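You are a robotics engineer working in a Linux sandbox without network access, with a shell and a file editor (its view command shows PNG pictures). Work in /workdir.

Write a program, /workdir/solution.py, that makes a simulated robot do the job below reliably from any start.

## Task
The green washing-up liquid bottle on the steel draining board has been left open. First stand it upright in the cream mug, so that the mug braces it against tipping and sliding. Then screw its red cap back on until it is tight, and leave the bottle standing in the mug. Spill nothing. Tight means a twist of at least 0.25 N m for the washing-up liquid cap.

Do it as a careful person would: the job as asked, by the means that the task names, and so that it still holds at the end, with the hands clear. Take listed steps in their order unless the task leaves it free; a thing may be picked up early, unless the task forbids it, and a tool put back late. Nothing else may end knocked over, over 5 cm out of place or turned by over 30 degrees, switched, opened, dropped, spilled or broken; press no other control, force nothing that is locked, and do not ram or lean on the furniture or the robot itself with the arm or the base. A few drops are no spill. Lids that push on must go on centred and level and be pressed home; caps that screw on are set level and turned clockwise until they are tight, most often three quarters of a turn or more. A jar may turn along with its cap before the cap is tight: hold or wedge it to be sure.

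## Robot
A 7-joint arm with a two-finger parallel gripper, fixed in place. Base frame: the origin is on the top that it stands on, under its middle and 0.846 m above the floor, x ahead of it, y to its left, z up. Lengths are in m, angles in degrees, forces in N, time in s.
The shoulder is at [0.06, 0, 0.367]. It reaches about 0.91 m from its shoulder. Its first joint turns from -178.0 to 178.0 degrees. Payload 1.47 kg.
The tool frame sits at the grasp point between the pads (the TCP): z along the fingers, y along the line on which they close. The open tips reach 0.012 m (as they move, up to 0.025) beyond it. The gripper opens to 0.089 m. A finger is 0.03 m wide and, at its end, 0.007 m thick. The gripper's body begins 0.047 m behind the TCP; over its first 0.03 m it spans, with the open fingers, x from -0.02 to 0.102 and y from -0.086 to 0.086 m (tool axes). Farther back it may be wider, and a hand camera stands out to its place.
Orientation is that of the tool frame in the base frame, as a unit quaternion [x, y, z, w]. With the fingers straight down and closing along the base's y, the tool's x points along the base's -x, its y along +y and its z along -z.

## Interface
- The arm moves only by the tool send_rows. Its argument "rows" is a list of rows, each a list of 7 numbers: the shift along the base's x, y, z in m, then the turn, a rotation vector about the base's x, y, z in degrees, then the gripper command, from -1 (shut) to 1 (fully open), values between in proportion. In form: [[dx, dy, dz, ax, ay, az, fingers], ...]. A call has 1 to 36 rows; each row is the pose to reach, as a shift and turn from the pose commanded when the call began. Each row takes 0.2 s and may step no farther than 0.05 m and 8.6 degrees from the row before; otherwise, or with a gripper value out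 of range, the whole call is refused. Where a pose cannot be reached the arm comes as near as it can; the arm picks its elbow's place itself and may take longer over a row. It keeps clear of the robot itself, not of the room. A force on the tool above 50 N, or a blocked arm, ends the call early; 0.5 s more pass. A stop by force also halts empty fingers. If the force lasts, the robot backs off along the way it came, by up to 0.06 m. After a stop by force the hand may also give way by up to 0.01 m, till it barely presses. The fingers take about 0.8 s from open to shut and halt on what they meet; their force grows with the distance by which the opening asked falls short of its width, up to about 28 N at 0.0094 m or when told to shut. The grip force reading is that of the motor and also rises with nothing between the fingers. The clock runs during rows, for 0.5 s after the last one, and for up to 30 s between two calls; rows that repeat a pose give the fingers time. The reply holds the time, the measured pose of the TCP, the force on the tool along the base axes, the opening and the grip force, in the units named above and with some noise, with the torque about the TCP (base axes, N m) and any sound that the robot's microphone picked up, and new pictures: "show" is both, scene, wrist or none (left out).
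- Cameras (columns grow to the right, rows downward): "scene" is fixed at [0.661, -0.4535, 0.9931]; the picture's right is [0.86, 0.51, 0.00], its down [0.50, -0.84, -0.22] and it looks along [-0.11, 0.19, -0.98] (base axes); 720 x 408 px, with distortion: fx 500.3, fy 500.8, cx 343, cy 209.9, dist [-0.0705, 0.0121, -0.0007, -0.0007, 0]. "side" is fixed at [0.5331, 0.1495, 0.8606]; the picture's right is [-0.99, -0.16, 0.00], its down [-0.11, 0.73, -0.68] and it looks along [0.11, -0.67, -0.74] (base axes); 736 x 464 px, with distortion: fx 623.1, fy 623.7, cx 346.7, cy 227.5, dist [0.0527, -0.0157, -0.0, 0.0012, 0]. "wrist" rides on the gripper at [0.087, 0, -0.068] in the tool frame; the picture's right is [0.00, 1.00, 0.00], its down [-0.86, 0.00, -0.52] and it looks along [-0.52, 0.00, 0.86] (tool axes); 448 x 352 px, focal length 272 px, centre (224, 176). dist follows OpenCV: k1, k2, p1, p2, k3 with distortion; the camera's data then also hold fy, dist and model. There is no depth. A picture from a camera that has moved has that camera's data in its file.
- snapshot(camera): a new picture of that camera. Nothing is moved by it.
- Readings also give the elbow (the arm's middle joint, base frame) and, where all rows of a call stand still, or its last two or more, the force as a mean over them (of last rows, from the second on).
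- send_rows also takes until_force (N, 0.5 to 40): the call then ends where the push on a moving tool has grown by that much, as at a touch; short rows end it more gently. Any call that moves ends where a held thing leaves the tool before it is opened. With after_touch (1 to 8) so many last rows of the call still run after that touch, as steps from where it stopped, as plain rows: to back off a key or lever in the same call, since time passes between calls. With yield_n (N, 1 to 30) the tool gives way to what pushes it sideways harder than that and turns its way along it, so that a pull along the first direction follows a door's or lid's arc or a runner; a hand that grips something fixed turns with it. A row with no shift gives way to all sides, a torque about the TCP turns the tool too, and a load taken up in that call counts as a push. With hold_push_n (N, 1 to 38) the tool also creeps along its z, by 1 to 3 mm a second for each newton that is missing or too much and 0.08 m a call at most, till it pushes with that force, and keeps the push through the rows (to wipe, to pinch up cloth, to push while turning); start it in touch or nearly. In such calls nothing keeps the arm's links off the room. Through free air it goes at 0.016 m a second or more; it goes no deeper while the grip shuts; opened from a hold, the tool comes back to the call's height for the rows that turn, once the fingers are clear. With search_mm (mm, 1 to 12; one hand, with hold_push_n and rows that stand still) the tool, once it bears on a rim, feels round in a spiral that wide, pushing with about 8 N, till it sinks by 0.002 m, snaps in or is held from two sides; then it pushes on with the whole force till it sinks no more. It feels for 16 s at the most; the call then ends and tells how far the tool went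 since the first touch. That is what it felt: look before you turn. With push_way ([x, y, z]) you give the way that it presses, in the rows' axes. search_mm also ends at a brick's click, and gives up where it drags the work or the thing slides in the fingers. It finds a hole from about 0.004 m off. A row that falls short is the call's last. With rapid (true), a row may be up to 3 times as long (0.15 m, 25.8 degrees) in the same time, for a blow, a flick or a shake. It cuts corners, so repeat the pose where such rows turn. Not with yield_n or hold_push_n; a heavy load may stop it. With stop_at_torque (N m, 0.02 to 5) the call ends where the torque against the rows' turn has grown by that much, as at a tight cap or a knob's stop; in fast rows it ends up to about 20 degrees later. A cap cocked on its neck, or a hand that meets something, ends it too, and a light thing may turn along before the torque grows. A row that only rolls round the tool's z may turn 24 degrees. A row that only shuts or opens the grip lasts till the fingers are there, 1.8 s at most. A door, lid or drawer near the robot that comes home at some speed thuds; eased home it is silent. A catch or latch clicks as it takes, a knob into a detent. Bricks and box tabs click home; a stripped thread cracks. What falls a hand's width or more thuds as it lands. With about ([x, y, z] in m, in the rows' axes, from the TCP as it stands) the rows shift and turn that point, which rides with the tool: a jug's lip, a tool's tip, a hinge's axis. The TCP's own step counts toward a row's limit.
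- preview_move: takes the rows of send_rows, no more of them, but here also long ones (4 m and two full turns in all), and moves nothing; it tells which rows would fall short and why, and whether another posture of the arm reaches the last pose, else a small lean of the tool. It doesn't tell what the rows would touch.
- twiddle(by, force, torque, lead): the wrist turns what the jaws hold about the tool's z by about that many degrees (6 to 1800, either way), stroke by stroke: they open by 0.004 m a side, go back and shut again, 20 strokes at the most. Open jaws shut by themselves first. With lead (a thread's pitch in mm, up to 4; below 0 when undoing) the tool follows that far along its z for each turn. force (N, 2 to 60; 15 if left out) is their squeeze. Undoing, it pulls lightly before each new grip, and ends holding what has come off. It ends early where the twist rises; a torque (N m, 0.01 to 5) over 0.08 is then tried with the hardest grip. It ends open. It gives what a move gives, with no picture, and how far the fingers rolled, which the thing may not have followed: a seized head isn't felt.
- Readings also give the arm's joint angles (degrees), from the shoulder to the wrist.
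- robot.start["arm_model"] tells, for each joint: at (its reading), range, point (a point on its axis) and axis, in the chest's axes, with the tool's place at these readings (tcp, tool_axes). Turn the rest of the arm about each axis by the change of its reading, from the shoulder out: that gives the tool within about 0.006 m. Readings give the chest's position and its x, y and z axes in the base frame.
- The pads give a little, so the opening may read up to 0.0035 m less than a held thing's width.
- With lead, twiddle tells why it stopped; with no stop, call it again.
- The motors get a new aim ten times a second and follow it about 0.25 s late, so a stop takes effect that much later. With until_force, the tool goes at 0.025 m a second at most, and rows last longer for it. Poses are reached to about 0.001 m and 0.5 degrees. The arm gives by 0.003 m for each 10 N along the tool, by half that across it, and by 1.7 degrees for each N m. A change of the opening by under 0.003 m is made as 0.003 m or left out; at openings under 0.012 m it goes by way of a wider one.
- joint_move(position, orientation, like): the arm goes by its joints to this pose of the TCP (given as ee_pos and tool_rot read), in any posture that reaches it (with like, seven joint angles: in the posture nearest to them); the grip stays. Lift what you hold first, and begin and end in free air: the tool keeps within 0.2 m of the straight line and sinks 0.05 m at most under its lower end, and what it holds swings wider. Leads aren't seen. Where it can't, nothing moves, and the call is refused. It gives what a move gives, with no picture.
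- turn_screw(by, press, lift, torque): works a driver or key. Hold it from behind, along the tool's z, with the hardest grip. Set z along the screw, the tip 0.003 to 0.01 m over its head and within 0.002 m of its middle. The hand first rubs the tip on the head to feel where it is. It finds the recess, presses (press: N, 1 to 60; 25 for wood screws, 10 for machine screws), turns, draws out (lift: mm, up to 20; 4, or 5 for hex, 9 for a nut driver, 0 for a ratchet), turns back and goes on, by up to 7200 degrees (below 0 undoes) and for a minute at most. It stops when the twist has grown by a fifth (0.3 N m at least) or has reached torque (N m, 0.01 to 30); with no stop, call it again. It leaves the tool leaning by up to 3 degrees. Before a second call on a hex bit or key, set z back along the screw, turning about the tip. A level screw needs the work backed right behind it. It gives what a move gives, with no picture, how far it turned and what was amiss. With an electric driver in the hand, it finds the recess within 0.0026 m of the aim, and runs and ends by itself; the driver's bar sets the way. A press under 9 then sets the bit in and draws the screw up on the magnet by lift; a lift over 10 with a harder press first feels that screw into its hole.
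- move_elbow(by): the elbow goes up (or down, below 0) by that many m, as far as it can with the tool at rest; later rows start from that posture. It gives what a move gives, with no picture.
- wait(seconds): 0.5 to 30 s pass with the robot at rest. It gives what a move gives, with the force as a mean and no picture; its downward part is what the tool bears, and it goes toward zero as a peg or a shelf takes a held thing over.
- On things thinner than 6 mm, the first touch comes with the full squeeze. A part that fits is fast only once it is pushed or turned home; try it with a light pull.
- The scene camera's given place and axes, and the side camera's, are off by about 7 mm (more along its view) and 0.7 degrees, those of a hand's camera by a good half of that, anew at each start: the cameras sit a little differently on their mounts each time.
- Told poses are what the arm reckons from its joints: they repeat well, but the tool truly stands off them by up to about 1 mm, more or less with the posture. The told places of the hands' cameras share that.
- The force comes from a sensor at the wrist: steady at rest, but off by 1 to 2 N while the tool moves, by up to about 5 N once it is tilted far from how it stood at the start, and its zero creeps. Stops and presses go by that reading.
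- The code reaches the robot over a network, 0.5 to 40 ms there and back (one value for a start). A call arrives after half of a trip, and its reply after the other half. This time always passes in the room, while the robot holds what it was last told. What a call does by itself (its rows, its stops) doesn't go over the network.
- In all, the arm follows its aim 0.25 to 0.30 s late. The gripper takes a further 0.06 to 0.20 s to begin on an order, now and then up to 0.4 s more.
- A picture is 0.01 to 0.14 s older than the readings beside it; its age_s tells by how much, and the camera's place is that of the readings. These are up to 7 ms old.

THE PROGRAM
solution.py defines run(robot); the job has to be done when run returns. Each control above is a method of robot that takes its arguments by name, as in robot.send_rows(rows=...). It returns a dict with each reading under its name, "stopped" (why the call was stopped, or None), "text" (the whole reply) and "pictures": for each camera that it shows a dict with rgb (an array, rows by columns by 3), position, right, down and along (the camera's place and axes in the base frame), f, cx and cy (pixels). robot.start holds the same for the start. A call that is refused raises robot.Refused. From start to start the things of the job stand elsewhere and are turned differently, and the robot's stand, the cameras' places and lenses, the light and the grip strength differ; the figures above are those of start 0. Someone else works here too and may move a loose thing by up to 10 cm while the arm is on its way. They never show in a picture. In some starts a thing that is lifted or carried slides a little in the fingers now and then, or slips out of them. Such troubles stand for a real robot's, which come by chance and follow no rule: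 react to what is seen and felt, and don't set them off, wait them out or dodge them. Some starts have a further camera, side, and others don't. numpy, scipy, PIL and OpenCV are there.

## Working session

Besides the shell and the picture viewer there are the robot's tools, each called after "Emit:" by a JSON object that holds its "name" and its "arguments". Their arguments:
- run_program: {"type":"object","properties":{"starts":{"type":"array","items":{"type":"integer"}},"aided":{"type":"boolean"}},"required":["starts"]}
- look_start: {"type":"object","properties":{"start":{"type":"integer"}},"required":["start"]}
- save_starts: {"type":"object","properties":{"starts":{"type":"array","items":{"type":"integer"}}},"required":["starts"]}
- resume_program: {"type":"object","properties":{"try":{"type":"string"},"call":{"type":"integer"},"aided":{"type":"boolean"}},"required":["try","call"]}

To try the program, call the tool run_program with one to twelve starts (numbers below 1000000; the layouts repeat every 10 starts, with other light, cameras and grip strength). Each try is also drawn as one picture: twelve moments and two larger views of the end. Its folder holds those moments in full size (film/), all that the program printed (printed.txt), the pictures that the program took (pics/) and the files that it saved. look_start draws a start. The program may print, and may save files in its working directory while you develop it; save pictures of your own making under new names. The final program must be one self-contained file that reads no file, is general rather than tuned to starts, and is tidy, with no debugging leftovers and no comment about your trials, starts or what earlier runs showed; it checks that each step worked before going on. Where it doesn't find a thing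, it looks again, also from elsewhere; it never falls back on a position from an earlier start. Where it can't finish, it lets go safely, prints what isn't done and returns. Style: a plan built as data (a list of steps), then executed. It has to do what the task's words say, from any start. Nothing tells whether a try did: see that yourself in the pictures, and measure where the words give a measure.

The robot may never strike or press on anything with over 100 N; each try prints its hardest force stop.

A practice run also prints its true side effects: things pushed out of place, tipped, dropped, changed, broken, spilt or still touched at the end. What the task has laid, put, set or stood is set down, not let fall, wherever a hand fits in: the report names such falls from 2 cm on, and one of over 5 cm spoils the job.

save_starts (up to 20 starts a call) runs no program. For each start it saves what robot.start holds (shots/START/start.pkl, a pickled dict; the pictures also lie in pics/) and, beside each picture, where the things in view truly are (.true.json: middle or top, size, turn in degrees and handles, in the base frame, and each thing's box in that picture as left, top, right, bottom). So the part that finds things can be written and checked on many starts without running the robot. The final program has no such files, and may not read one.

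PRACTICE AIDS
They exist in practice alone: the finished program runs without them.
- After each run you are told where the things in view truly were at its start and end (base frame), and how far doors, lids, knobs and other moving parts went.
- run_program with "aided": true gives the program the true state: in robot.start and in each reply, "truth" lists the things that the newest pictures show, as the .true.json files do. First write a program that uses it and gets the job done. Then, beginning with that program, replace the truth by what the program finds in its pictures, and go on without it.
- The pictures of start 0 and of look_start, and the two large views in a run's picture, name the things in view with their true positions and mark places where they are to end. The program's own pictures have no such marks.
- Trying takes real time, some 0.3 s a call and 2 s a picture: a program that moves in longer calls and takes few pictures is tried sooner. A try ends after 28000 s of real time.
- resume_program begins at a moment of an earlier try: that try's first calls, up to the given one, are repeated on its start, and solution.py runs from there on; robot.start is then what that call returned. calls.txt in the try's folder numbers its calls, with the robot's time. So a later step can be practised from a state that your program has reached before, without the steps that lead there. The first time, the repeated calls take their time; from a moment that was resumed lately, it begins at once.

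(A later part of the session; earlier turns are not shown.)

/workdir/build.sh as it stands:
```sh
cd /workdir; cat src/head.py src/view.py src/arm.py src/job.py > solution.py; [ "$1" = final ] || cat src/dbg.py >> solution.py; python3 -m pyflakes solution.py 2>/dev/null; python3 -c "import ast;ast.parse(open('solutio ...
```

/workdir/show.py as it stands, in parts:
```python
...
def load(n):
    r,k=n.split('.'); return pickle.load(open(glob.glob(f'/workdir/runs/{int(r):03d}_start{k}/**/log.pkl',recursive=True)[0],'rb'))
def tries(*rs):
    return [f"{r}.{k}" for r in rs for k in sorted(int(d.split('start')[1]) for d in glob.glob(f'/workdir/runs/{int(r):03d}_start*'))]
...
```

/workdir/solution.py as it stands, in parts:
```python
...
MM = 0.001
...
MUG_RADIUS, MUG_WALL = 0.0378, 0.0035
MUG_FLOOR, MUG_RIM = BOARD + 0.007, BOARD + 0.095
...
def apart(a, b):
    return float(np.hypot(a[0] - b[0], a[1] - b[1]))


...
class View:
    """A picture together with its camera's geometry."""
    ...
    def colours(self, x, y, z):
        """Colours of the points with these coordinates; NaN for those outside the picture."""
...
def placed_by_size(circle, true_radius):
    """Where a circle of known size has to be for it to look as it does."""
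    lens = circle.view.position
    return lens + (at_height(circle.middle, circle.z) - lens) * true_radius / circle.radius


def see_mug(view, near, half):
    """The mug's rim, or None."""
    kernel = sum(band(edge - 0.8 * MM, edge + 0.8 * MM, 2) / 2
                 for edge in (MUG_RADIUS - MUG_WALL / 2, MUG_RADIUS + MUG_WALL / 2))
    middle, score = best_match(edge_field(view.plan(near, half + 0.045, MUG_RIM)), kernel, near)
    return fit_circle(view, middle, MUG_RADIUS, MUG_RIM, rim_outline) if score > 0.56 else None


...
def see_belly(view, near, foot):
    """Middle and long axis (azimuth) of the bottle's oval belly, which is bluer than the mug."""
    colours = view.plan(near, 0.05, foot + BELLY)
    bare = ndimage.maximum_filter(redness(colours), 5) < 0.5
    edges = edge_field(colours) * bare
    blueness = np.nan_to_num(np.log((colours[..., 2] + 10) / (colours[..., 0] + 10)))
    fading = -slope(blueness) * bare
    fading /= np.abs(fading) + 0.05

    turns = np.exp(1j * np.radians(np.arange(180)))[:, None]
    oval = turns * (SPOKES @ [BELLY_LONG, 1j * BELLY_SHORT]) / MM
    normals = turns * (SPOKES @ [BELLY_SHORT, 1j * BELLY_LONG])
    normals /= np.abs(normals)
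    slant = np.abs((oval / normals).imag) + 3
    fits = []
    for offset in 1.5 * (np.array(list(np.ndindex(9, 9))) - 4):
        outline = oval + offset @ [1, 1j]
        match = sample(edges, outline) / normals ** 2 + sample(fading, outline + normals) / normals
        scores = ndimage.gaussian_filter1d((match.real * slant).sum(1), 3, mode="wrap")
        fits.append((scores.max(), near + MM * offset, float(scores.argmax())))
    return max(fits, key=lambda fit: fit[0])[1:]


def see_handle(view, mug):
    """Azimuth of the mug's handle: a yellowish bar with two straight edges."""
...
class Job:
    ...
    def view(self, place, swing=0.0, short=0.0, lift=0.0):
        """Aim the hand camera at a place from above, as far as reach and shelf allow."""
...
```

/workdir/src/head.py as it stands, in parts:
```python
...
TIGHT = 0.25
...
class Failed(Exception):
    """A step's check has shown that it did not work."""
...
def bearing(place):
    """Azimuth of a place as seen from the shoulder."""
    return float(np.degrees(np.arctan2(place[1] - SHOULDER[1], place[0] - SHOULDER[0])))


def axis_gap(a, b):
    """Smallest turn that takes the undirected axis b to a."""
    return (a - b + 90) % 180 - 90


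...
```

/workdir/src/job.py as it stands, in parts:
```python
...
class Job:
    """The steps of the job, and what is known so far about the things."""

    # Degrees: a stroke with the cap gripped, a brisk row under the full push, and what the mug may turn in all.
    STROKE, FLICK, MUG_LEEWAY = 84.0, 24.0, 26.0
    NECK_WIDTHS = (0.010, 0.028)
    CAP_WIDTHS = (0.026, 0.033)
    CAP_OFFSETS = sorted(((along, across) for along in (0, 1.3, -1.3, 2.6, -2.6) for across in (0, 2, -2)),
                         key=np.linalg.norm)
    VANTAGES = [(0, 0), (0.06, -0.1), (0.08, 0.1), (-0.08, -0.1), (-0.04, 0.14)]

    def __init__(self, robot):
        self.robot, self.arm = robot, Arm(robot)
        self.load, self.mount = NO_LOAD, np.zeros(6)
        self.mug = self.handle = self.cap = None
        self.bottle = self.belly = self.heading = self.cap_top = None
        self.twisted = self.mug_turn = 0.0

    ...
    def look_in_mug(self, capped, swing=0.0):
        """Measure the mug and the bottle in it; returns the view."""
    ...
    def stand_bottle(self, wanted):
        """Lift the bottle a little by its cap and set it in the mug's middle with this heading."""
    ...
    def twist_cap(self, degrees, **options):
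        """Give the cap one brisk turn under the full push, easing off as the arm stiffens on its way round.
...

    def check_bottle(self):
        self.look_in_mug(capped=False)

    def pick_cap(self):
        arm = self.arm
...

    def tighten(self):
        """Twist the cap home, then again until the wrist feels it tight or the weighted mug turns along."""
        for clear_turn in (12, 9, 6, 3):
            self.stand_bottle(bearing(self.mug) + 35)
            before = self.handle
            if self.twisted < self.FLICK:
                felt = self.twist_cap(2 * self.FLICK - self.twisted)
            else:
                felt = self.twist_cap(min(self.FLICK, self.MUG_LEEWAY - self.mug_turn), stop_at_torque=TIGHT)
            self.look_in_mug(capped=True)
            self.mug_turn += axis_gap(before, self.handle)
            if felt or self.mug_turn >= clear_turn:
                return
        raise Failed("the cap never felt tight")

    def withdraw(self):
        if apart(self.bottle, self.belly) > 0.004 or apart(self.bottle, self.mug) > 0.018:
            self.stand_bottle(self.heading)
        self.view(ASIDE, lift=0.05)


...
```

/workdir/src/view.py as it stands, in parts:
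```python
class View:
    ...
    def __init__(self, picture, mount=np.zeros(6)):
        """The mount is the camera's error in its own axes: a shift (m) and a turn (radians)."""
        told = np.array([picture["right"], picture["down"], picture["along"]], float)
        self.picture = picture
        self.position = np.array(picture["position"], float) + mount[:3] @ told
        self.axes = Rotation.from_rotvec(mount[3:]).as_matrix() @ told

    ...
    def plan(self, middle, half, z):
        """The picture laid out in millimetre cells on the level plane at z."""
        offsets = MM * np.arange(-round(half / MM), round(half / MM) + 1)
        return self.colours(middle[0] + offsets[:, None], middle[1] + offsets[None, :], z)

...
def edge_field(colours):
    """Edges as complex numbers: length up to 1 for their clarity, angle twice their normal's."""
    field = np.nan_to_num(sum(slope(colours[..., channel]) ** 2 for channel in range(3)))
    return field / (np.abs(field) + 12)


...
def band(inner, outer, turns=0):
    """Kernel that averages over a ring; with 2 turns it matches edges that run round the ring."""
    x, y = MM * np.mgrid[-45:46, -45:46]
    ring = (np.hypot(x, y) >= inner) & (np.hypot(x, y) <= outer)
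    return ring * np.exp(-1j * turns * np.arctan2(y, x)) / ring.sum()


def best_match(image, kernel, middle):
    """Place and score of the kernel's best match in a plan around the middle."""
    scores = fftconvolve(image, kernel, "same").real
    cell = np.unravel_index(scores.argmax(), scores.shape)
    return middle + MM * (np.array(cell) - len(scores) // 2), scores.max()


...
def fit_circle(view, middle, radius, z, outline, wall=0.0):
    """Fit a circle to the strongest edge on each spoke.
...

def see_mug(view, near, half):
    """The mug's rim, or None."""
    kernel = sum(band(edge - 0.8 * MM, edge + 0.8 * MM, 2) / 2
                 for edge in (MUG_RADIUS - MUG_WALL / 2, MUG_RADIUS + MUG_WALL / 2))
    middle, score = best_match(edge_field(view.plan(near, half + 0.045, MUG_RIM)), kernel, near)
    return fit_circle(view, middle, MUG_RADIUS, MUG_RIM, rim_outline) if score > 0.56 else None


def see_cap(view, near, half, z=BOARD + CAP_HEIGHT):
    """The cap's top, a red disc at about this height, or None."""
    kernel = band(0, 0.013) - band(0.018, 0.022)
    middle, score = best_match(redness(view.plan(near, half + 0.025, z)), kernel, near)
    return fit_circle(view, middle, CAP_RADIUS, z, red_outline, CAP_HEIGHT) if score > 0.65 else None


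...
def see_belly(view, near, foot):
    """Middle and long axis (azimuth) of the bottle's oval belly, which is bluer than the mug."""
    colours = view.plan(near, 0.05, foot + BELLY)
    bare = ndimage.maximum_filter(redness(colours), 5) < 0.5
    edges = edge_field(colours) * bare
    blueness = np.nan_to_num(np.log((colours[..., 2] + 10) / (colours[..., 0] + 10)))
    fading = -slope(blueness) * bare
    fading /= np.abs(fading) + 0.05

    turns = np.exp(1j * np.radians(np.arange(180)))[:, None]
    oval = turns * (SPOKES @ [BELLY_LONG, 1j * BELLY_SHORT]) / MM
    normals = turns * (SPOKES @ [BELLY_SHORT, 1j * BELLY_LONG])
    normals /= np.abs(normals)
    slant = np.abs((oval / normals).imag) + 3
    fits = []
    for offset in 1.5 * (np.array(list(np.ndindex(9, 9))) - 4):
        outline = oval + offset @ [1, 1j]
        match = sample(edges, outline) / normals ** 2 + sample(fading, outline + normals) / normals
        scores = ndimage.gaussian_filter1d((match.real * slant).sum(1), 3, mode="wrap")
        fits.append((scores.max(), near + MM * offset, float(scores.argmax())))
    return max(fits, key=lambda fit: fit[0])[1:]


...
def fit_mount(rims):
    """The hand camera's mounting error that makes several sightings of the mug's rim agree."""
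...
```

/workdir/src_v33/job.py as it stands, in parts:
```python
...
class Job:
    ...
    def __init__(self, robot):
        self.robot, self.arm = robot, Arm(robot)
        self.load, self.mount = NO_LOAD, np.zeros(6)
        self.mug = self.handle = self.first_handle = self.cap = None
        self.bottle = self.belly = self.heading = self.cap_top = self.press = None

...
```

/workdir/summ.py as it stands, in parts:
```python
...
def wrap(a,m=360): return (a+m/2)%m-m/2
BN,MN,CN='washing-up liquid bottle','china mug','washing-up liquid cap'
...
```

```bash
cd /workdir && sed -i 's/STROKE, FLICK, MUG_LEEWAY = 84.0, 24.0, 26.0/STROKE, FLICK, MUG_LEEWAY = 84.0, 23.0, 26.0/' src/job.py && sh build.sh final && awk 'length>120' solution.py; grep -n -i -E "truth|pickle|debug|open\(|Spy|TODO" solution.py; python3 - <<'EOF'
import ast,re
s=open('/workdir/solution.py').read(); t=ast.parse(s)
names=set()
for n in ast.walk(t):
    if isinstance(n,(ast.FunctionDef,ast.ClassDef)): names.add(n.name)
    if isinstance(n,ast.Name) and isinstance(n.ctx,ast.Store): names.add(n.id)
    if isinstance(n,ast.Attribute) and isinstance(n.ctx,ast.Store): names.add(n.attr)
print([n for n in names if len(re.findall(r'\b'+n+r'\b',s))<2])
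EOF
cat > fin.py <<'EOF'
import sys
from summ import *
z={}
for n in tries('69','74'):
    L=load(n); turned=prev=None
    for e in L:
        t=e['truth']
        if BN in t and CN in t:
            cb=t[CN]['yaw']-t[BN]['yaw']
            if (e['who'] or [''])[0]=='set_cap': turned=0
            elif turned is not None: turned-=wrap(cb-prev)
            prev=cb
    z.setdefault(n[-1],[]).append((round(turned),round(wrap(cb,180))))
for k in sorted(z): print(k,z[k])
EOF
python3 fin.py
```

```text
881 solution.py
[]
0 [(270, -57), (269, -49)]
1 [(271, -60), (268, -57), (267, -55), (269, -59)]
2 [(269, -58), (271, -59)]
3 [(271, -57), (269, -54), (270, -59)]
4 [(269, -64), (268, -63)]
5 [(271, -65), (270, -63)]
6 [(271, -79), (271, -78), (270, -75)]
7 [(269, 78), (268, 82)]
8 [(271, -59), (269, -58)]
9 [(270, -64), (268, -59)]
```

Emit:
{"name": "run_program", "arguments": {"starts": [1000,1111,1222,1333,1444,1555,1666,1777,1888,1999]}}

```text
start 1000: the program ran to its end; ended at 250 s after 134 calls; force stops 0; side effects: none; picture: runs/077_start1000/film.png
truly, at the start (base frame, m): washing-up liquid bottle middle [0.733, -0.46, 0.143], turned -173.0 degrees; china mug top [0.7, -0.247, 0.059], turned -152.0 degrees
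truly, at the end (base frame, m): washing-up liquid bottle middle [0.696, -0.263, 0.15], turned -22.0 degrees; washing-up liquid cap middle [0.696, -0.263, 0.237], turned 105.0 degrees; mug middle [0.683, -0.258, 0.099], turned -166.0 degrees
The bottle stands in the mug with its cap tight.

start 1111: the program ran to its end; ended at 301 s after 163 calls; force stops 0; side effects: none; picture: runs/077_start1111/film.png
truly, at the start (base frame, m): washing-up liquid bottle middle [0.757, -0.431, 0.143], turned -177.0 degrees; china mug top [0.706, -0.178, 0.059], turned 69.0 degrees; washing-up liquid cap middle [0.594, -0.368, 0.06], turned 135.0 degrees; mug middle [0.712, -0.161, 0.099], turned 69.0 degrees
truly, at the end (base frame, m): washing-up liquid bottle middle [0.704, -0.187, 0.15], turned -3.0 degrees; washing-up liquid cap middle [0.704, -0.187, 0.237], turned 125.0 degrees; mug middle [0.713, -0.164, 0.099], turned 65.0 degrees
The bottle stands in the mug with its cap tight.

start 1222: the program ran to its end; ended at 200 s after 102 calls; force stops 0; side effects: none; picture: runs/077_start1222/film.png
truly, at the start (base frame, m): washing-up liquid bottle middle [0.614, -0.235, 0.143], turned 144.0 degrees; china mug top [0.792, -0.206, 0.059], turned -179.0 degrees; washing-up liquid cap middle [0.594, -0.368, 0.06], turned 135.0 degrees
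truly, at the end (base frame, m): washing-up liquid bottle middle [0.788, -0.221, 0.15], turned -27.0 degrees; china mug top [0.793, -0.212, 0.059], turned 165.0 degrees; washing-up liquid cap middle [0.788, -0.221, 0.237], turned 95.0 degrees; mug middle [0.775, -0.207, 0.099], turned 165.0 degrees
truly, parts that move: cold tap spout turns from 0 (shut) to 60 (open) degrees: 0 at the start, 0 to 0 on the way, 0 at the end
The bottle stands in the mug with its cap tight.

start 1333: the program ran to its end; ended at 257 s after 138 calls; force stops 0; side effects: none; picture: runs/077_start1333/film.png
truly, at the start (base frame, m): washing-up liquid bottle middle [0.811, -0.323, 0.143], turned 90.0 degrees; china mug top [0.638, -0.242, 0.059], turned 166.0 degrees
truly, at the end (base frame, m): washing-up liquid bottle middle [0.635, -0.254, 0.15], turned -16.0 degrees; washing-up liquid cap middle [0.635, -0.254, 0.237], turned 108.0 degrees; mug middle [0.622, -0.239, 0.099], turned 152.0 degrees
truly, parts that move: cold tap spout turns from 0 (shut) to 60 (open) degrees: 0 at the start, 0 to 0 on the way, 0 at the end; cold tap lever turns from 0 (shut) to 60 (open) degrees: -0 at the start, -0 to -0 on the way, -0 at the end
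The bottle stands in the mug with its cap tight.

start 1444: the program ran to its end; ended at 270 s after 145 calls; force stops 0; side effects: none; picture: runs/077_start1444/film.png
truly, at the start (base frame, m): washing-up liquid bottle middle [0.742, -0.437, 0.143], turned 58.0 degrees; china mug top [0.754, -0.209, 0.059], turned 145.0 degrees
truly, at the end (base frame, m): washing-up liquid bottle middle [0.751, -0.222, 0.15], turned -26.0 degrees; washing-up liquid cap middle [0.751, -0.222, 0.237], turned 82.0 degrees; mug middle [0.747, -0.197, 0.099], turned 117.0 degrees
truly, parts that move: cold tap spout turns from 0 (shut) to 60 (open) degrees: 0 at the start, 0 to 0 on the way, 0 at the end; pedal bin lid turns from 0 (shut) to 75 (open) degrees: -0 at the start, -0 to -0 on the way, -0 at the end
The bottle stands in the mug with its cap tight.

start 1555: the program ran to its end; ended at 253 s after 133 calls; force stops 0; side effects: none; picture: runs/077_start1555/film.png
truly, at the start (base frame, m): washing-up liquid bottle middle [0.66, -0.39, 0.143], turned 26.0 degrees; china mug top [0.824, -0.17, 0.059], turned -44.0 degrees
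truly, at the end (base frame, m): washing-up liquid bottle middle [0.827, -0.182, 0.15], turned -176.0 degrees; washing-up liquid cap middle [0.827, -0.182, 0.237], turned 124.0 degrees; mug middle [0.836, -0.19, 0.099], turned -55.0 degrees
truly, parts that move: cold tap spout turns from 0 (shut) to 60 (open) degrees: 0 at the start, 0 to 0 on the way, 0 at the end; cold tap lever turns from 0 (shut) to 60 (open) degrees: -0 at the start, -0 to -0 on the way, -0 at the end; pedal bin lid turns from 0 (shut) to 75 (open) degrees: -0 at the start, -0 to -0 on the way, -0 at the end
The bottle stands in the mug with its cap tight.

start 1666: the program ran to its end; ended at 67 s after 24 calls; force stops 0; side effects: none; picture: runs/077_start1666/film.png
truly, at the start (base frame, m): washing-up liquid bottle middle [0.795, -0.409, 0.143], turned 156.0 degrees; china mug top [0.634, -0.247, 0.059], turned -67.0 degrees; mug middle [0.641, -0.263, 0.099], turned -67.0 degrees; washing-up liquid cap middle [0.594, -0.368, 0.06], turned 135.0 degrees
truly, at the end (base frame, m): washing-up liquid bottle middle [0.795, -0.409, 0.143], turned 156.0 degrees; china mug top [0.634, -0.247, 0.059], turned -67.0 degrees; mug middle [0.641, -0.263, 0.099], turned -67.0 degrees; washing-up liquid cap middle [0.594, -0.368, 0.06], turned 135.0 degrees
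Could not calibrate the hand camera on the mug's rim: the views of the mug disagree
Could not calibrate the hand camera on the mug's rim: the views of the mug disagree
Could not calibrate the hand camera on the mug's rim: the views of the mug disagree
Could not calibrate the hand camera on the mug's rim: the views of the mug disagree
Could not calibrate the hand camera on the mug's rim: the views of the mug disagree
Not done: calibrate the hand camera on the mug's rim; find the bottle; turn the bottle to suit the hand; pick up the bottle; stand the bottle in the mug; see the bottle standing in the mug; pick up the cap; set the cap on the neck; screw the cap down; tighten the cap; leave the bottle upright and take the hand away

start 1777: the program ran to its end; ended at 264 s after 140 calls; force stops 0; side effects: none; picture: runs/077_start1777/film.png
truly, at the start (base frame, m): washing-up liquid bottle middle [0.648, -0.507, 0.143], turned 50.0 degrees; china mug top [0.648, -0.274, 0.059], turned 74.0 degrees; mug middle [0.652, -0.257, 0.099], turned 74.0 degrees
truly, at the end (base frame, m): washing-up liquid bottle middle [0.643, -0.286, 0.15], turned -27.0 degrees; china mug top [0.648, -0.277, 0.059], turned 59.0 degrees; washing-up liquid cap middle [0.643, -0.286, 0.237], turned 53.0 degrees; mug middle [0.657, -0.261, 0.099], turned 59.0 degrees
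The bottle stands in the mug with its cap tight.

start 1888: the program ran to its end; ended at 248 s after 129 calls; force stops 0; side effects: none; picture: runs/077_start1888/film.png
truly, at the start (base frame, m): washing-up liquid bottle middle [0.641, -0.24, 0.143], turned 11.0 degrees; china mug top [0.718, -0.18, 0.059], turned 31.0 degrees
truly, at the end (base frame, m): washing-up liquid bottle middle [0.717, -0.193, 0.15], turned 177.0 degrees; washing-up liquid cap middle [0.717, -0.193, 0.237], turned 122.0 degrees; mug middle [0.736, -0.18, 0.099], turned 18.0 degrees
The bottle stands in the mug with its cap tight.

start 1999: the program ran to its end; ended at 262 s after 139 calls; force stops 0; side effects: none; picture: runs/077_start1999/film.png
truly, at the start (base frame, m): washing-up liquid bottle middle [0.707, -0.379, 0.143], turned -109.0 degrees; china mug top [0.674, -0.209, 0.059], turned 108.0 degrees; mug middle [0.668, -0.192, 0.099], turned 108.0 degrees; washing-up liquid cap middle [0.629, -0.332, 0.06], turned 135.0 degrees
truly, at the end (base frame, m): washing-up liquid bottle middle [0.673, -0.219, 0.15], turned 176.0 degrees; washing-up liquid cap middle [0.673, -0.219, 0.237], turned 115.0 degrees; mug middle [0.672, -0.195, 0.099], turned 98.0 degrees
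The bottle stands in the mug with its cap tight.
```

```bash
cd /workdir && ls runs/077_start1666/pics | head -8; cat runs/077_start1666/pics/$(ls runs/077_start1666/pics | grep json | sed -n 5p) | head -c 600; echo; cat > cal.py <<'EOF'
import sys,glob,json,numpy as np
from PIL import Image, ImageDraw
import solution as S
def pic(f):
    d=json.load(open(f[:-4]+'.json')); d['rgb']=np.array(Image.open(f).convert('RGB')); return d
if __name__=='__main__':
    fs=[f for f in sorted(glob.glob(f'runs/{sys.argv[1]}/pics/*_wrist.png')) if '000_' not in f.split('/')[-1]][:int(sys.argv[2])]
    mug=np.array(eval(sys.argv[3])); ims=[]
    for f in fs:
        v=S.View(pic(f)); c=S.see_mug(v,mug,0.13)
        print(f.split('/')[-1],v.position.round(3),c and (np.round(c.middle*1000,1),round(c.radius*1000,2),np.round(S.placed_by_size(c,S.MUG_RADIUS)*1000,1)))
        if len(ims)<3:
            o=np.arange(-55,55,0.2)*1e-3; im=Image.fromarray(np.nan_to_num(v.colours(c.middle[0]+o[:,None],c.middle[1]+o[None,:],S.MUG_RIM)).astype('uint8')); d=ImageDraw.Draw(im)
            for a in np.radians(range(0,360,6)):
                x,y=275+c.radius*5000*np.cos(a),275+c.radius*5000*np.sin(a); d.ellipse([x-1,y-1,x+1,y+1],fill='red')
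            ims.append(im)
    out=Image.new('RGB',(550*3,550)); [out.paste(im,(550*i,0)) for i,im in enumerate(ims)]; out.save('v/cal.png')
EOF
python3 cal.py 077_start1666 9 "[0.634,-0.247]"
```

```text
000_scene.json
000_scene.png
000_side.json
000_side.png
000_wrist.json
000_wrist.png
004_wrist.json
004_wrist.png
{"position": [0.5871, -0.2223, 0.4463], "right": [-0.3857, -0.9226, 0.0013], "down": [-0.9224, 0.3856, 0.0216], "along": [-0.0204, 0.0071, -0.9998], "f": 271.8, "cx": 224.0, "cy": 176.0, "age_s": 0.028}
004_wrist.png [ 0.633 -0.233  0.396] (array([ 635. , -241.7]), np.float64(38.64), array([ 635. , -241.5,  152.4]))
008_wrist.png [ 0.587 -0.222  0.446] (array([ 639.4, -245.7]), np.float64(39.66), array([ 637. , -244.6,  161.1]))
009_wrist.png [ 0.639 -0.244  0.396] (array([ 638.7, -250.2]), np.float64(38.21), array([ 638.7, -250.2,  149.7]))
011_wrist.png [ 0.638 -0.252  0.396] (array([ 634. , -242.7]), np.float64(40.02), array([ 634.2, -243.2,  160.8]))
012_wrist.png [ 0.585 -0.223  0.446] (array([ 639.4, -245.6]), np.float64(39.65), array([ 636.9, -244.5,  160.9]))
014_wrist.png [ 0.639 -0.244  0.396] (array([ 638.7, -250.4]), np.float64(38.23), array([ 638.7, -250.3,  149.8]))
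018_wrist.png [ 0.638 -0.251  0.396] (array([ 635.3, -241. ]), np.float64(38.58), array([ 635.3, -241.2,  152. ]))
019_wrist.png [ 0.586 -0.222  0.446] (array([ 639.3, -245.6]), np.float64(39.67), array([ 636.8, -244.5,  161.1]))
021_wrist.png [ 0.638 -0.243  0.396] (array([ 636.8, -250.4]), np.float64(38.71), array([ 636.8, -250.2,  152.9]))
```

View /workdir/v/cal.png

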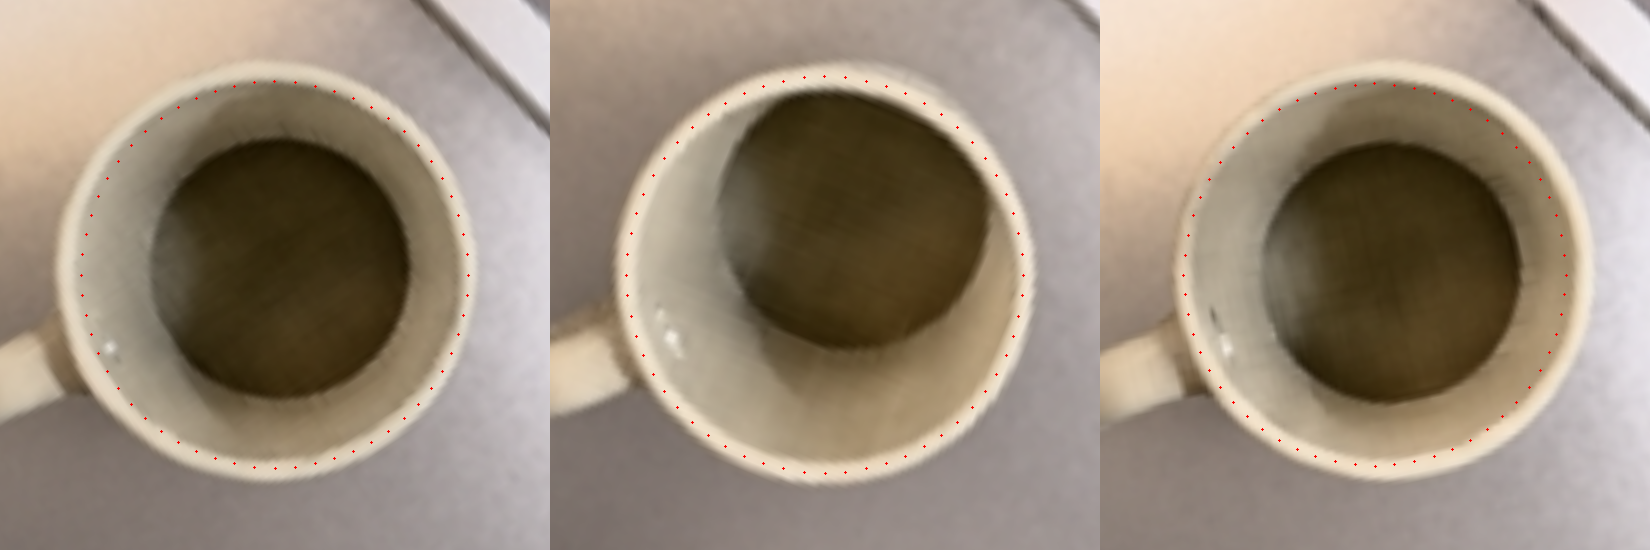

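```bash
cd /workdir && cp solution.py sol_old.py && python3 - <<'EOF'
s=open('src/view.py').read()
a=s.index("def see_mug("); b=s.index("def see_cap(")
s=s[:a]+'''def see_mug(view, near, half):
    """The mug's rim, or None. Several sizes are tried, as the camera may be nearer or farther than told."""
    edges, matches = edge_field(view.plan(near, half + 0.045, MUG_RIM)), []
    for radius in MUG_RADIUS * np.linspace(0.88, 1.12, 11):
        kernel = sum(band(edge - 0.8 * MM, edge + 0.8 * MM, 2) / 2
                     for edge in (radius - MUG_WALL / 2, radius + MUG_WALL / 2))
        matches.append((*best_match(edges, kernel, near), radius))
    middle, score, radius = max(matches, key=lambda match: match[1])
    return fit_circle(view, middle, radius, MUG_RIM, rim_outline) if score > 0.56 else None


'''+s[b:]
open('src/view.py','w').write(s)
EOF
sh build.sh final; cat > cal2.py <<'EOF'
import os; os.environ['OMP_NUM_THREADS']='1'
from summ import *
import solution as S, sol_old as O
from cal import pic
from multiprocessing import Pool
def resid(M,pics,mug,dz):
    rims=[]
    for p in pics:
        p=dict(p); p['position']=np.array(p['position'])+dz*np.array(p['along'])
        r=M.see_mug(M.View(p),mug,0.13)
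        if not r: return 99,0,99
        rims.append(r)
    try: m=M.fit_mount(rims)
    except M.Failed: return 50,0,50
    pl=np.array([M.placed_by_size(M.see_mug(M.View(r.view.picture,m),mug,0.13),M.MUG_RADIUS) for r in rims])
    return np.abs(pl-pl.mean(0)).max()*1000,m[2]*1000,np.linalg.norm(pl.mean(0)[:2]-mug)*1000
def one(n):
    if n.startswith('0'):
        fs=[f for f in sorted(glob.glob(f'runs/{n}/pics/*_wrist.png'))][1:4]; pics=[pic(f) for f in fs]; mug=np.array([0.634,-0.247])
    else:
        try: L=load(n)
        except Exception: return None
        pics=[e['o']['pictures']['wrist'] for e in L if (e['who'] or [''])[0]=='calibrate' and e['o'].get('pictures',{}).get('wrist')][-3:]
        mug=np.array([e for e in L if MN in e['truth']][0]['truth'][MN]['top'][:2])
    return n,[resid(O,pics,mug,0)]+[resid(S,pics,mug,dz) for dz in (0,0.012,-0.012)]
if __name__=='__main__':
    R=[r for r in Pool(os.cpu_count()).map(one,['077_start1666']+tries('54','56','58','69','74')) if r]
    A=np.array([r[1] for r in R]); print(len(R)); print(R[0][0],np.round(R[0][1],1).tolist())
    for k,name in enumerate(('old','new','new+12','new-12')): print(name,'spread',np.percentile(A[:,k,0],[50,90,100]).round(2),'err',np.percentile(A[:,k,2],[50,90,100]).round(2),[R[i][0] for i in np.where(A[:,k,0]>1.8)[0]])
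    print(np.sort(A[:,1,1]).round())
EOF
time python3 cal2.py
```

```text
884 solution.py
61
077_start1666 [[50.0, 0.0, 50.0], [0.2, 14.1, 0.3], [0.2, 2.3, 0.3], [0.2, 26.1, 0.3]]
old spread [ 0.31  0.71 50.  ] err [ 0.78  1.43 50.  ] ['077_start1666']
new spread [0.3  0.69 0.94] err [0.76 1.42 2.21] []
new+12 spread [0.31 0.71 0.96] err [0.75 1.41 2.21] []
new-12 spread [0.3  0.68 0.95] err [0.76 1.43 2.21] []
[-10. -10.  -8.  -8.  -7.  -7.  -7.  -6.  -6.  -5.  -5.  -5.  -4.  -4.
  -4.  -4.  -3.  -3.  -3.  -2.  -2.  -2.  -2.  -1.  -1.  -1.  -1.  -1.
  -1.  -1.  -1.  -1.  -1.  -0.  -0.  -0.  -0.   0.   1.   1.   1.   2.
   2.   2.   2.   2.   2.   2.   3.   3.   3.   3.   3.   3.   4.   4.
   6.   9.   9.  10.  14.]
real	1m30.832s
user	2m11.107s
sys	0m40.776s
```

```bash
cd /workdir && cat > hand.py <<'EOF'
import sys,glob,numpy as np, solution as S
from cal import pic
d=sys.argv[1]; mug=np.array(eval(sys.argv[2]))
fs=sorted(glob.glob(f'runs/{d}/pics/*_wrist.png'))[1:]
m=S.fit_mount([S.see_mug(S.View(pic(f)),mug,0.13) for f in fs[:3]])
for f in fs[-9:-1]:
    v=S.View(pic(f),m); c=S.see_mug(v,mug,0.13); t=S.see_cap(v,c.middle,0.04,S.MUG_FLOOR+S.CAP_TOP)
    print(f[-13:],np.round(c.middle*1000,1),S.see_handle(v,c.middle),t and S.see_belly(v,t.middle,S.MUG_FLOOR)[1])
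EOF
python3 hand.py 077_start1444 "[0.754,-0.209]"; cat > cal3.py <<'EOF'
import os; os.environ['OMP_NUM_THREADS']='1'
from summ import *
import solution as S, sol_old as O
from multiprocessing import Pool
def one(n):
    try: L=load(n)
    except Exception: return None
    pics=[e['o']['pictures']['wrist'] for e in L if (e['who'] or [''])[0]=='calibrate' and e['o'].get('pictures',{}).get('wrist')][-3:]
    mug=np.array([e for e in L if MN in e['truth']][0]['truth'][MN]['top'][:2])
    m=S.fit_mount([S.see_mug(S.View(p),mug,0.13) for p in pics]); out=[]
    c=S.see_mug(S.View(L[0]['o']['pictures']['scene']),S.BOARD_MIDDLE,S.BOARD_HALF); scene=S.apart(c.middle,mug)*1000 if c else -1
    false=0
    for i,e in enumerate(L):
        p=e['o'].get('pictures',{}).get('wrist')
        if p and ('look_in_mug' in e['who'] or 'place_bottle' in e['who'][:1]):
            a,b=S.see_mug(S.View(p,m),mug,0.13),O.see_mug(O.View(p,m),mug,0.13)
            out.append(S.apart(a.middle,b.middle)*1000 if a and b else 99)
        elif p and e['who'][:1] in (['find_bottle'],['withdraw']):
            a=S.see_mug(S.View(p,m),np.array(p['position'][:2]),0.13)
            false+= bool(a and S.apart(a.middle,mug)>0.02)
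    return n,round(scene),round(max(out),2),false
if __name__=='__main__':
    print([r for r in Pool(os.cpu_count()).map(one,tries('56','58','69','74')) if r])
EOF
python3 cal3.py
```

```text
109_wrist.png [ 755.7 -204.6] 139.0 49.0
110_wrist.png [ 755.4 -204.6] 140.0 78.0
121_wrist.png [ 755.3 -204.1] 140.0 21.0
139_wrist.png [ 755.6 -208. ] 130.0 144.0
140_wrist.png [ 755.8 -208.2] 130.0 144.0
150_wrist.png [ 755.5 -208. ] 130.0 20.0
160_wrist.png [ 755.4 -208.4] 130.0 19.0
177_wrist.png [ 755.5 -213.2] 117.0 153.0
[('56.40', 2, 0.02, 0), ('56.45', 3, 0.0, 0), ('56.50', 5, 0.03, 0), ('56.51', 12, 0.0, 0), ('56.52', 14, 0.0, 0), ('56.53', 10, 0.02, 0), ('56.54', 11, 0.03, 0), ('56.55', 9, 0.0, 0), ('56.56', 6, 0.01, 0), ('56.57', 9, 0.02, 0), ('56.58', 11, 0.0, 0), ('56.59', 12, 0.02, 0), ('58.50', 5, 0.0, 0), ('58.58', 11, 0.0, 0), ('58.60', 7, 2.19, 0), ('58.61', 12, 0.0, 0), ('58.62', 6, 0.0, 0), ('58.63', 3, 0.0, 0), ('58.64', 9, 0.0, 0), ('58.65', 10, 0.0, 0), ('58.66', 8, 0.03, 0), ('58.67', 7, 0.02, 0), ('58.68', 2, 0.0, 0), ('58.69', 6, 0.0, 0), ('69.33', 7, 0.02, 0), ('69.56', 6, 0.02, 0), ('69.57', 9, 0.02, 0), ('69.61', 12, 0.0, 0), ('69.68', 2, 0.0, 0), ('69.70', 16, 0.07, 0), ('69.71', 8, 0.01, 0), ('69.72', 13, 0.0, 0), ('69.73', 9, 0.0, 0), ('69.74', 28, 0.02, 0), ('69.75', 33, 0.02, 0), ('69.79', 9, 0.16, 0), ('74.56', 6, 0.02, 0), ('74.71', 8, 0.05, 0), ('74.76', 1, 0.0, 0), ('74.77', 9, 0.02, 0), ('74.78', 14, 1.25, 0), ('74.80', 8, 0.02, 0), ('74.81', 7, 0.01, 0), ('74.82', 10, 0.0, 0), ('74.83', 12, 0.02, 0), ('74.84', 15, 0.0, 0), ('74.85', 2, 0.0, 0), ('74.89', 8, 0.1, 0)]
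```

```bash
cd /workdir && python3 - <<'EOF'
from summ import *
import solution as S, sol_old as O
for n in ('58.60','74.78'):
    L=load(n)
    pics=[e['o']['pictures']['wrist'] for e in L if (e['who'] or [''])[0]=='calibrate' and e['o'].get('pictures',{}).get('wrist')][-3:]
    mug=np.array([e for e in L if MN in e['truth']][0]['truth'][MN]['top'][:2])
    m=S.fit_mount([S.see_mug(S.View(p),mug,0.13) for p in pics])
    for i,e in enumerate(L):
        p=e['o'].get('pictures',{}).get('wrist')
        if p and ('look_in_mug' in e['who'] or 'place_bottle' in e['who'][:1]):
            a,b=S.see_mug(S.View(p,m),mug,0.13),O.see_mug(O.View(p,m),mug,0.13)
            if S.apart(a.middle,b.middle)>0.0005: print(n,i,e['who'][0],'new',(a.middle*1000).round(1),round(a.radius*1000,1),'old',(b.middle*1000).round(1),round(b.radius*1000,1),e['truth'].get(MN,{}).get('top'))
out=[]
for n in tries('54','56','58','69','74'):
    L=load(n); ys=[(e['who'],e['truth'][MN]) for e in L if MN in e['truth']]
    w=[t for who,t in ys if 'wedge_bottle' in who]
    if w: out.append((n,round(wrap(w[0]['yaw']-ys[0][1]['yaw'])),round(S.apart(w[0]['top'],ys[0][1]['top'])*1000)))
print([o for o in out if o[1] or o[2]>1],len(out))
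EOF
sed -i 's/fs\[-9:-1\]/fs[int(sys.argv[3]):-1]/; s/    v=S.View(pic(f),m); c=S.see_mug(v,mug,0.13);/    v=S.View(pic(f),m); c=S.see_mug(v,mug,0.13)\n    if not c: continue\n   /' hand.py; python3 hand.py 077_start1444 "[0.754,-0.209]" 6
```

```text
58.60 44 screw_cap new [ 700.9 -245.3] 36.2 old [ 699.7 -247.1] 38.1 [0.7, -0.247, 0.059]
58.60 55 screw_cap new [ 701.5 -246.7] 36.1 old [ 699.5 -247.4] 38.1 [0.7, -0.247, 0.059]
58.60 88 screw_cap new [ 701.6 -247.5] 36.1 old [ 699.5 -247.9] 38.1 [0.7, -0.248, 0.059]
74.78 129 tighten new [ 717.7 -181. ] 37.1 old [ 717.9 -182.2] 38.0 [0.718, -0.183, 0.059]
[('56.55', -1, 0), ('58.67', 1, 1), ('69.61', -1, 0), ('69.75', -1, 0), ('74.84', 0, 3), ('74.85', -1, 0)] 58
029_wrist.png [ 753.8 -209.1] 144.0 None
037_wrist.png [ 754.4 -208.6] 146.0 None
038_wrist.png [ 754.1 -209.5] 144.0 None
046_wrist.png [ 754.3 -208.4] 146.0 165.0
055_wrist.png [ 754.7 -208.7] 145.0 163.0
070_wrist.png [ 754.6 -208.6] 145.0 162.0
082_wrist.png [ 754.4 -208.6] 145.0 158.0
096_wrist.png [ 754.5 -210.1] 144.0 160.0
109_wrist.png [ 755.7 -204.6] 139.0 49.0
110_wrist.png [ 755.4 -204.6] 140.0 78.0
121_wrist.png [ 755.3 -204.1] 140.0 21.0
139_wrist.png [ 755.6 -208. ] 130.0 144.0
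140_wrist.png [ 755.8 -208.2] 130.0 144.0
150_wrist.png [ 755.5 -208. ] 130.0 20.0
160_wrist.png [ 755.4 -208.4] 130.0 19.0
177_wrist.png [ 755.5 -213.2] 117.0 153.0
```

```bash
cd /workdir && python3 - <<'EOF'
s=open('src/view.py').read()
s=s.replace("        self.picture = picture\n","        self.picture, self.calibrated = picture, mount.any()\n")
s=s.replace("Several sizes are tried, as the camera may be nearer or farther than told.","An uncalibrated camera may be nearer or farther than told.")
s=s.replace("    for radius in MUG_RADIUS * np.linspace(0.88, 1.12, 11):","    for radius in [MUG_RADIUS] if view.calibrated else MUG_RADIUS * np.linspace(0.88, 1.12, 11):")
open('src/view.py','w').write(s)
s=open('src/job.py').read()
a=s.index("    def tighten("); b=s.index("    def withdraw(")
s=s[:a]+'''    def tighten(self):
        """Twist the cap home, then again until the wrist feels it tight or the weighted mug turns along."""
        for clear_turn in (9, 7, 5, 3):
            self.stand_bottle(bearing(self.mug) + 35)
            before = self.handle
            leeway = np.clip(self.MUG_LEEWAY - axis_gap(self.first_handle, before), 10, self.FLICK)
            if self.twisted < self.FLICK:
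                felt = self.twist_cap(self.FLICK - self.twisted + leeway)
            else:
                felt = self.twist_cap(leeway, stop_at_torque=TIGHT)
            self.look_in_mug(capped=True)
            self.mug_turn += axis_gap(before, self.handle)
            if felt or self.mug_turn >= clear_turn:
                return
        raise Failed("the cap never felt tight")

'''+s[b:]
s=s.replace("84.0, 23.0, 26.0","84.0, 23.5, 22.0")
s=s.replace("self.mug = self.handle = self.cap = None","self.mug = self.handle = self.first_handle = self.cap = None")
s=s.replace("    def check_bottle(self):\n        self.look_in_mug(capped=False)\n","    def check_bottle(self):\n        self.look_in_mug(capped=False)\n        self.first_handle = self.handle\n")
open('src/job.py','w').write(s)
EOF
sh build.sh final; python3 - <<'EOF'
import glob,numpy as np, solution as S
from cal import pic
from PIL import Image, ImageDraw
d='077_start1444'; mug=np.array([0.754,-0.209])
fs=sorted(glob.glob(f'runs/{d}/pics/*_wrist.png'))[1:]
m=S.fit_mount([S.see_mug(S.View(pic(f)),mug,0.13) for f in fs[:3]]); ims=[]
for k in ('096','109','110'):
    v=S.View(pic(f'runs/{d}/pics/{k}_wrist.png'),m); c=S.see_mug(v,mug,0.13); t=S.see_cap(v,c.middle,0.04,S.MUG_FLOOR+S.CAP_TOP); b,h=S.see_belly(v,t.middle,S.MUG_FLOOR)
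    print(k,c.middle.round(4),t.middle.round(4),b.round(4),h)
    o=np.arange(-50,50,0.25)*1e-3; im=Image.fromarray((255*(np.nan_to_num(v.colours(b[0]+o[:,None],b[1]+o[None,:],S.MUG_FLOOR+S.BELLY))/255)**0.6).astype('uint8')); dr=ImageDraw.Draw(im)
    for a in np.radians(range(0,360,10)):
        z=np.exp(1j*np.radians(h))*(S.BELLY_LONG*np.cos(a)+1j*S.BELLY_SHORT*np.sin(a))*4000; x,y=200+z.imag,200+z.real; dr.ellipse([x-1,y-1,x+1,y+1],fill='cyan')
    ims.append(im)
out=Image.new('RGB',(1200,400)); [out.paste(im,(400*i,0)) for i,im in enumerate(ims)]; out.save('v/belly.png')
EOF
```

```text
886 solution.py
096 [ 0.7545 -0.2101] [ 0.756  -0.2021] [ 0.756  -0.2036] 160.0
109 [ 0.7557 -0.2046] [ 0.7554 -0.2016] [ 0.7614 -0.2061] 49.0
110 [ 0.7554 -0.2046] [ 0.7551 -0.2016] [ 0.7551 -0.2031] 78.0
```

View /workdir/v/belly.png

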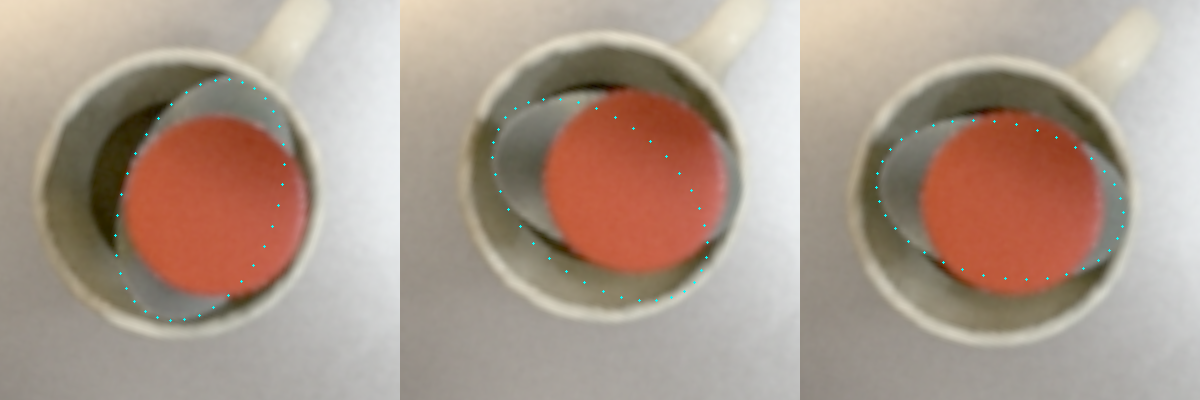

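```bash
cd /workdir && cat > bel.py <<'EOF'
import os; os.environ['OMP_NUM_THREADS']='1'
from summ import *
import types
from cal import pic
from multiprocessing import Pool
S=types.ModuleType('S'); exec(open('solution.py').read().replace("    return max(fits, key=lambda fit: fit[0])[1:]","    return fits"),S.__dict__)
PR=(0,0.015,0.03,0.045)
def errs(v,top,foot,yaw):
    fits=S.see_belly(v,top,foot); out=[]
    for p in PR:
        sc=np.array([f[0]*(1-p*S.apart(f[1],top)*1000) for f in fits]); e=np.array([abs(S.axis_gap(f[2],yaw)) for f in fits])
        out+= [e[sc.argmax()], max(sc[e>15],default=0)/max(sc[e<=15],default=1e-9)]
    return out
def one(n):
    L=load(n); out=[]
    pics=[e['o']['pictures']['wrist'] for e in L if (e['who'] or [''])[0]=='calibrate' and e['o'].get('pictures',{}).get('wrist')][-3:]
    mug=np.array([e for e in L if MN in e['truth']][0]['truth'][MN]['top'][:2])
    m=S.fit_mount([S.see_mug(S.View(p),mug,0.13) for p in pics])
    for i,e in enumerate(L):
        p=e['o'].get('pictures',{}).get('wrist')
        if p and 'look_in_mug' in e['who'] and e['who'][0] in('screw_cap','tighten') and BN in e['truth']:
            v=S.View(p,m); t=S.see_cap(v,mug,0.04,S.MUG_FLOOR+S.CAP_TOP)
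            if t: out.append(errs(v,t.middle,S.MUG_FLOOR,e['truth'][BN]['yaw']))
    return out
if __name__=='__main__':
    d='077_start1444'; mug=np.array([0.754,-0.209]); fs=sorted(glob.glob(f'runs/{d}/pics/*_wrist.png'))[1:]
    m=S.fit_mount([S.see_mug(S.View(pic(f)),mug,0.13) for f in fs[:3]])
    for k in ('109','110'):
        v=S.View(pic(f'runs/{d}/pics/{k}_wrist.png'),m); print(np.round(errs(v,S.see_cap(v,mug,0.04,S.MUG_FLOOR+S.CAP_TOP).middle,S.MUG_FLOOR,78),2))
    A=np.array(sum(Pool(os.cpu_count()).map(one,tries('56','58','69','74')),[])); print(len(A)); print(np.percentile(A,[50,90,99,100],axis=0).round(2))
EOF
python3 bel.py
```

```text
[29.    1.03  1.    0.92  1.    0.8   1.    0.72]
[0.   0.79 0.   0.74 0.   0.69 0.   0.64]
498
[[1.   0.63 1.   0.58 1.   0.53 1.   0.48]
 [2.   0.74 2.   0.68 2.   0.63 2.   0.59]
 [3.   0.91 3.   0.85 3.   0.78 3.   0.7 ]
 [4.   0.99 4.   0.92 4.   0.84 4.   0.79]]
```

```bash
cd /workdir && python3 - <<'EOF'
s=open('src/view.py').read()
s=s.replace("        fits.append((scores.max(), near + MM * offset, float(scores.argmax())))","        uprightness = 1 - 0.03 * np.linalg.norm(offset)\n        fits.append((scores.max() * uprightness, near + MM * offset, float(scores.argmax())))")
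open('src/view.py','w').write(s)
EOF
sh build.sh final; awk 'length>120' solution.py
```

```text
887 solution.py
```

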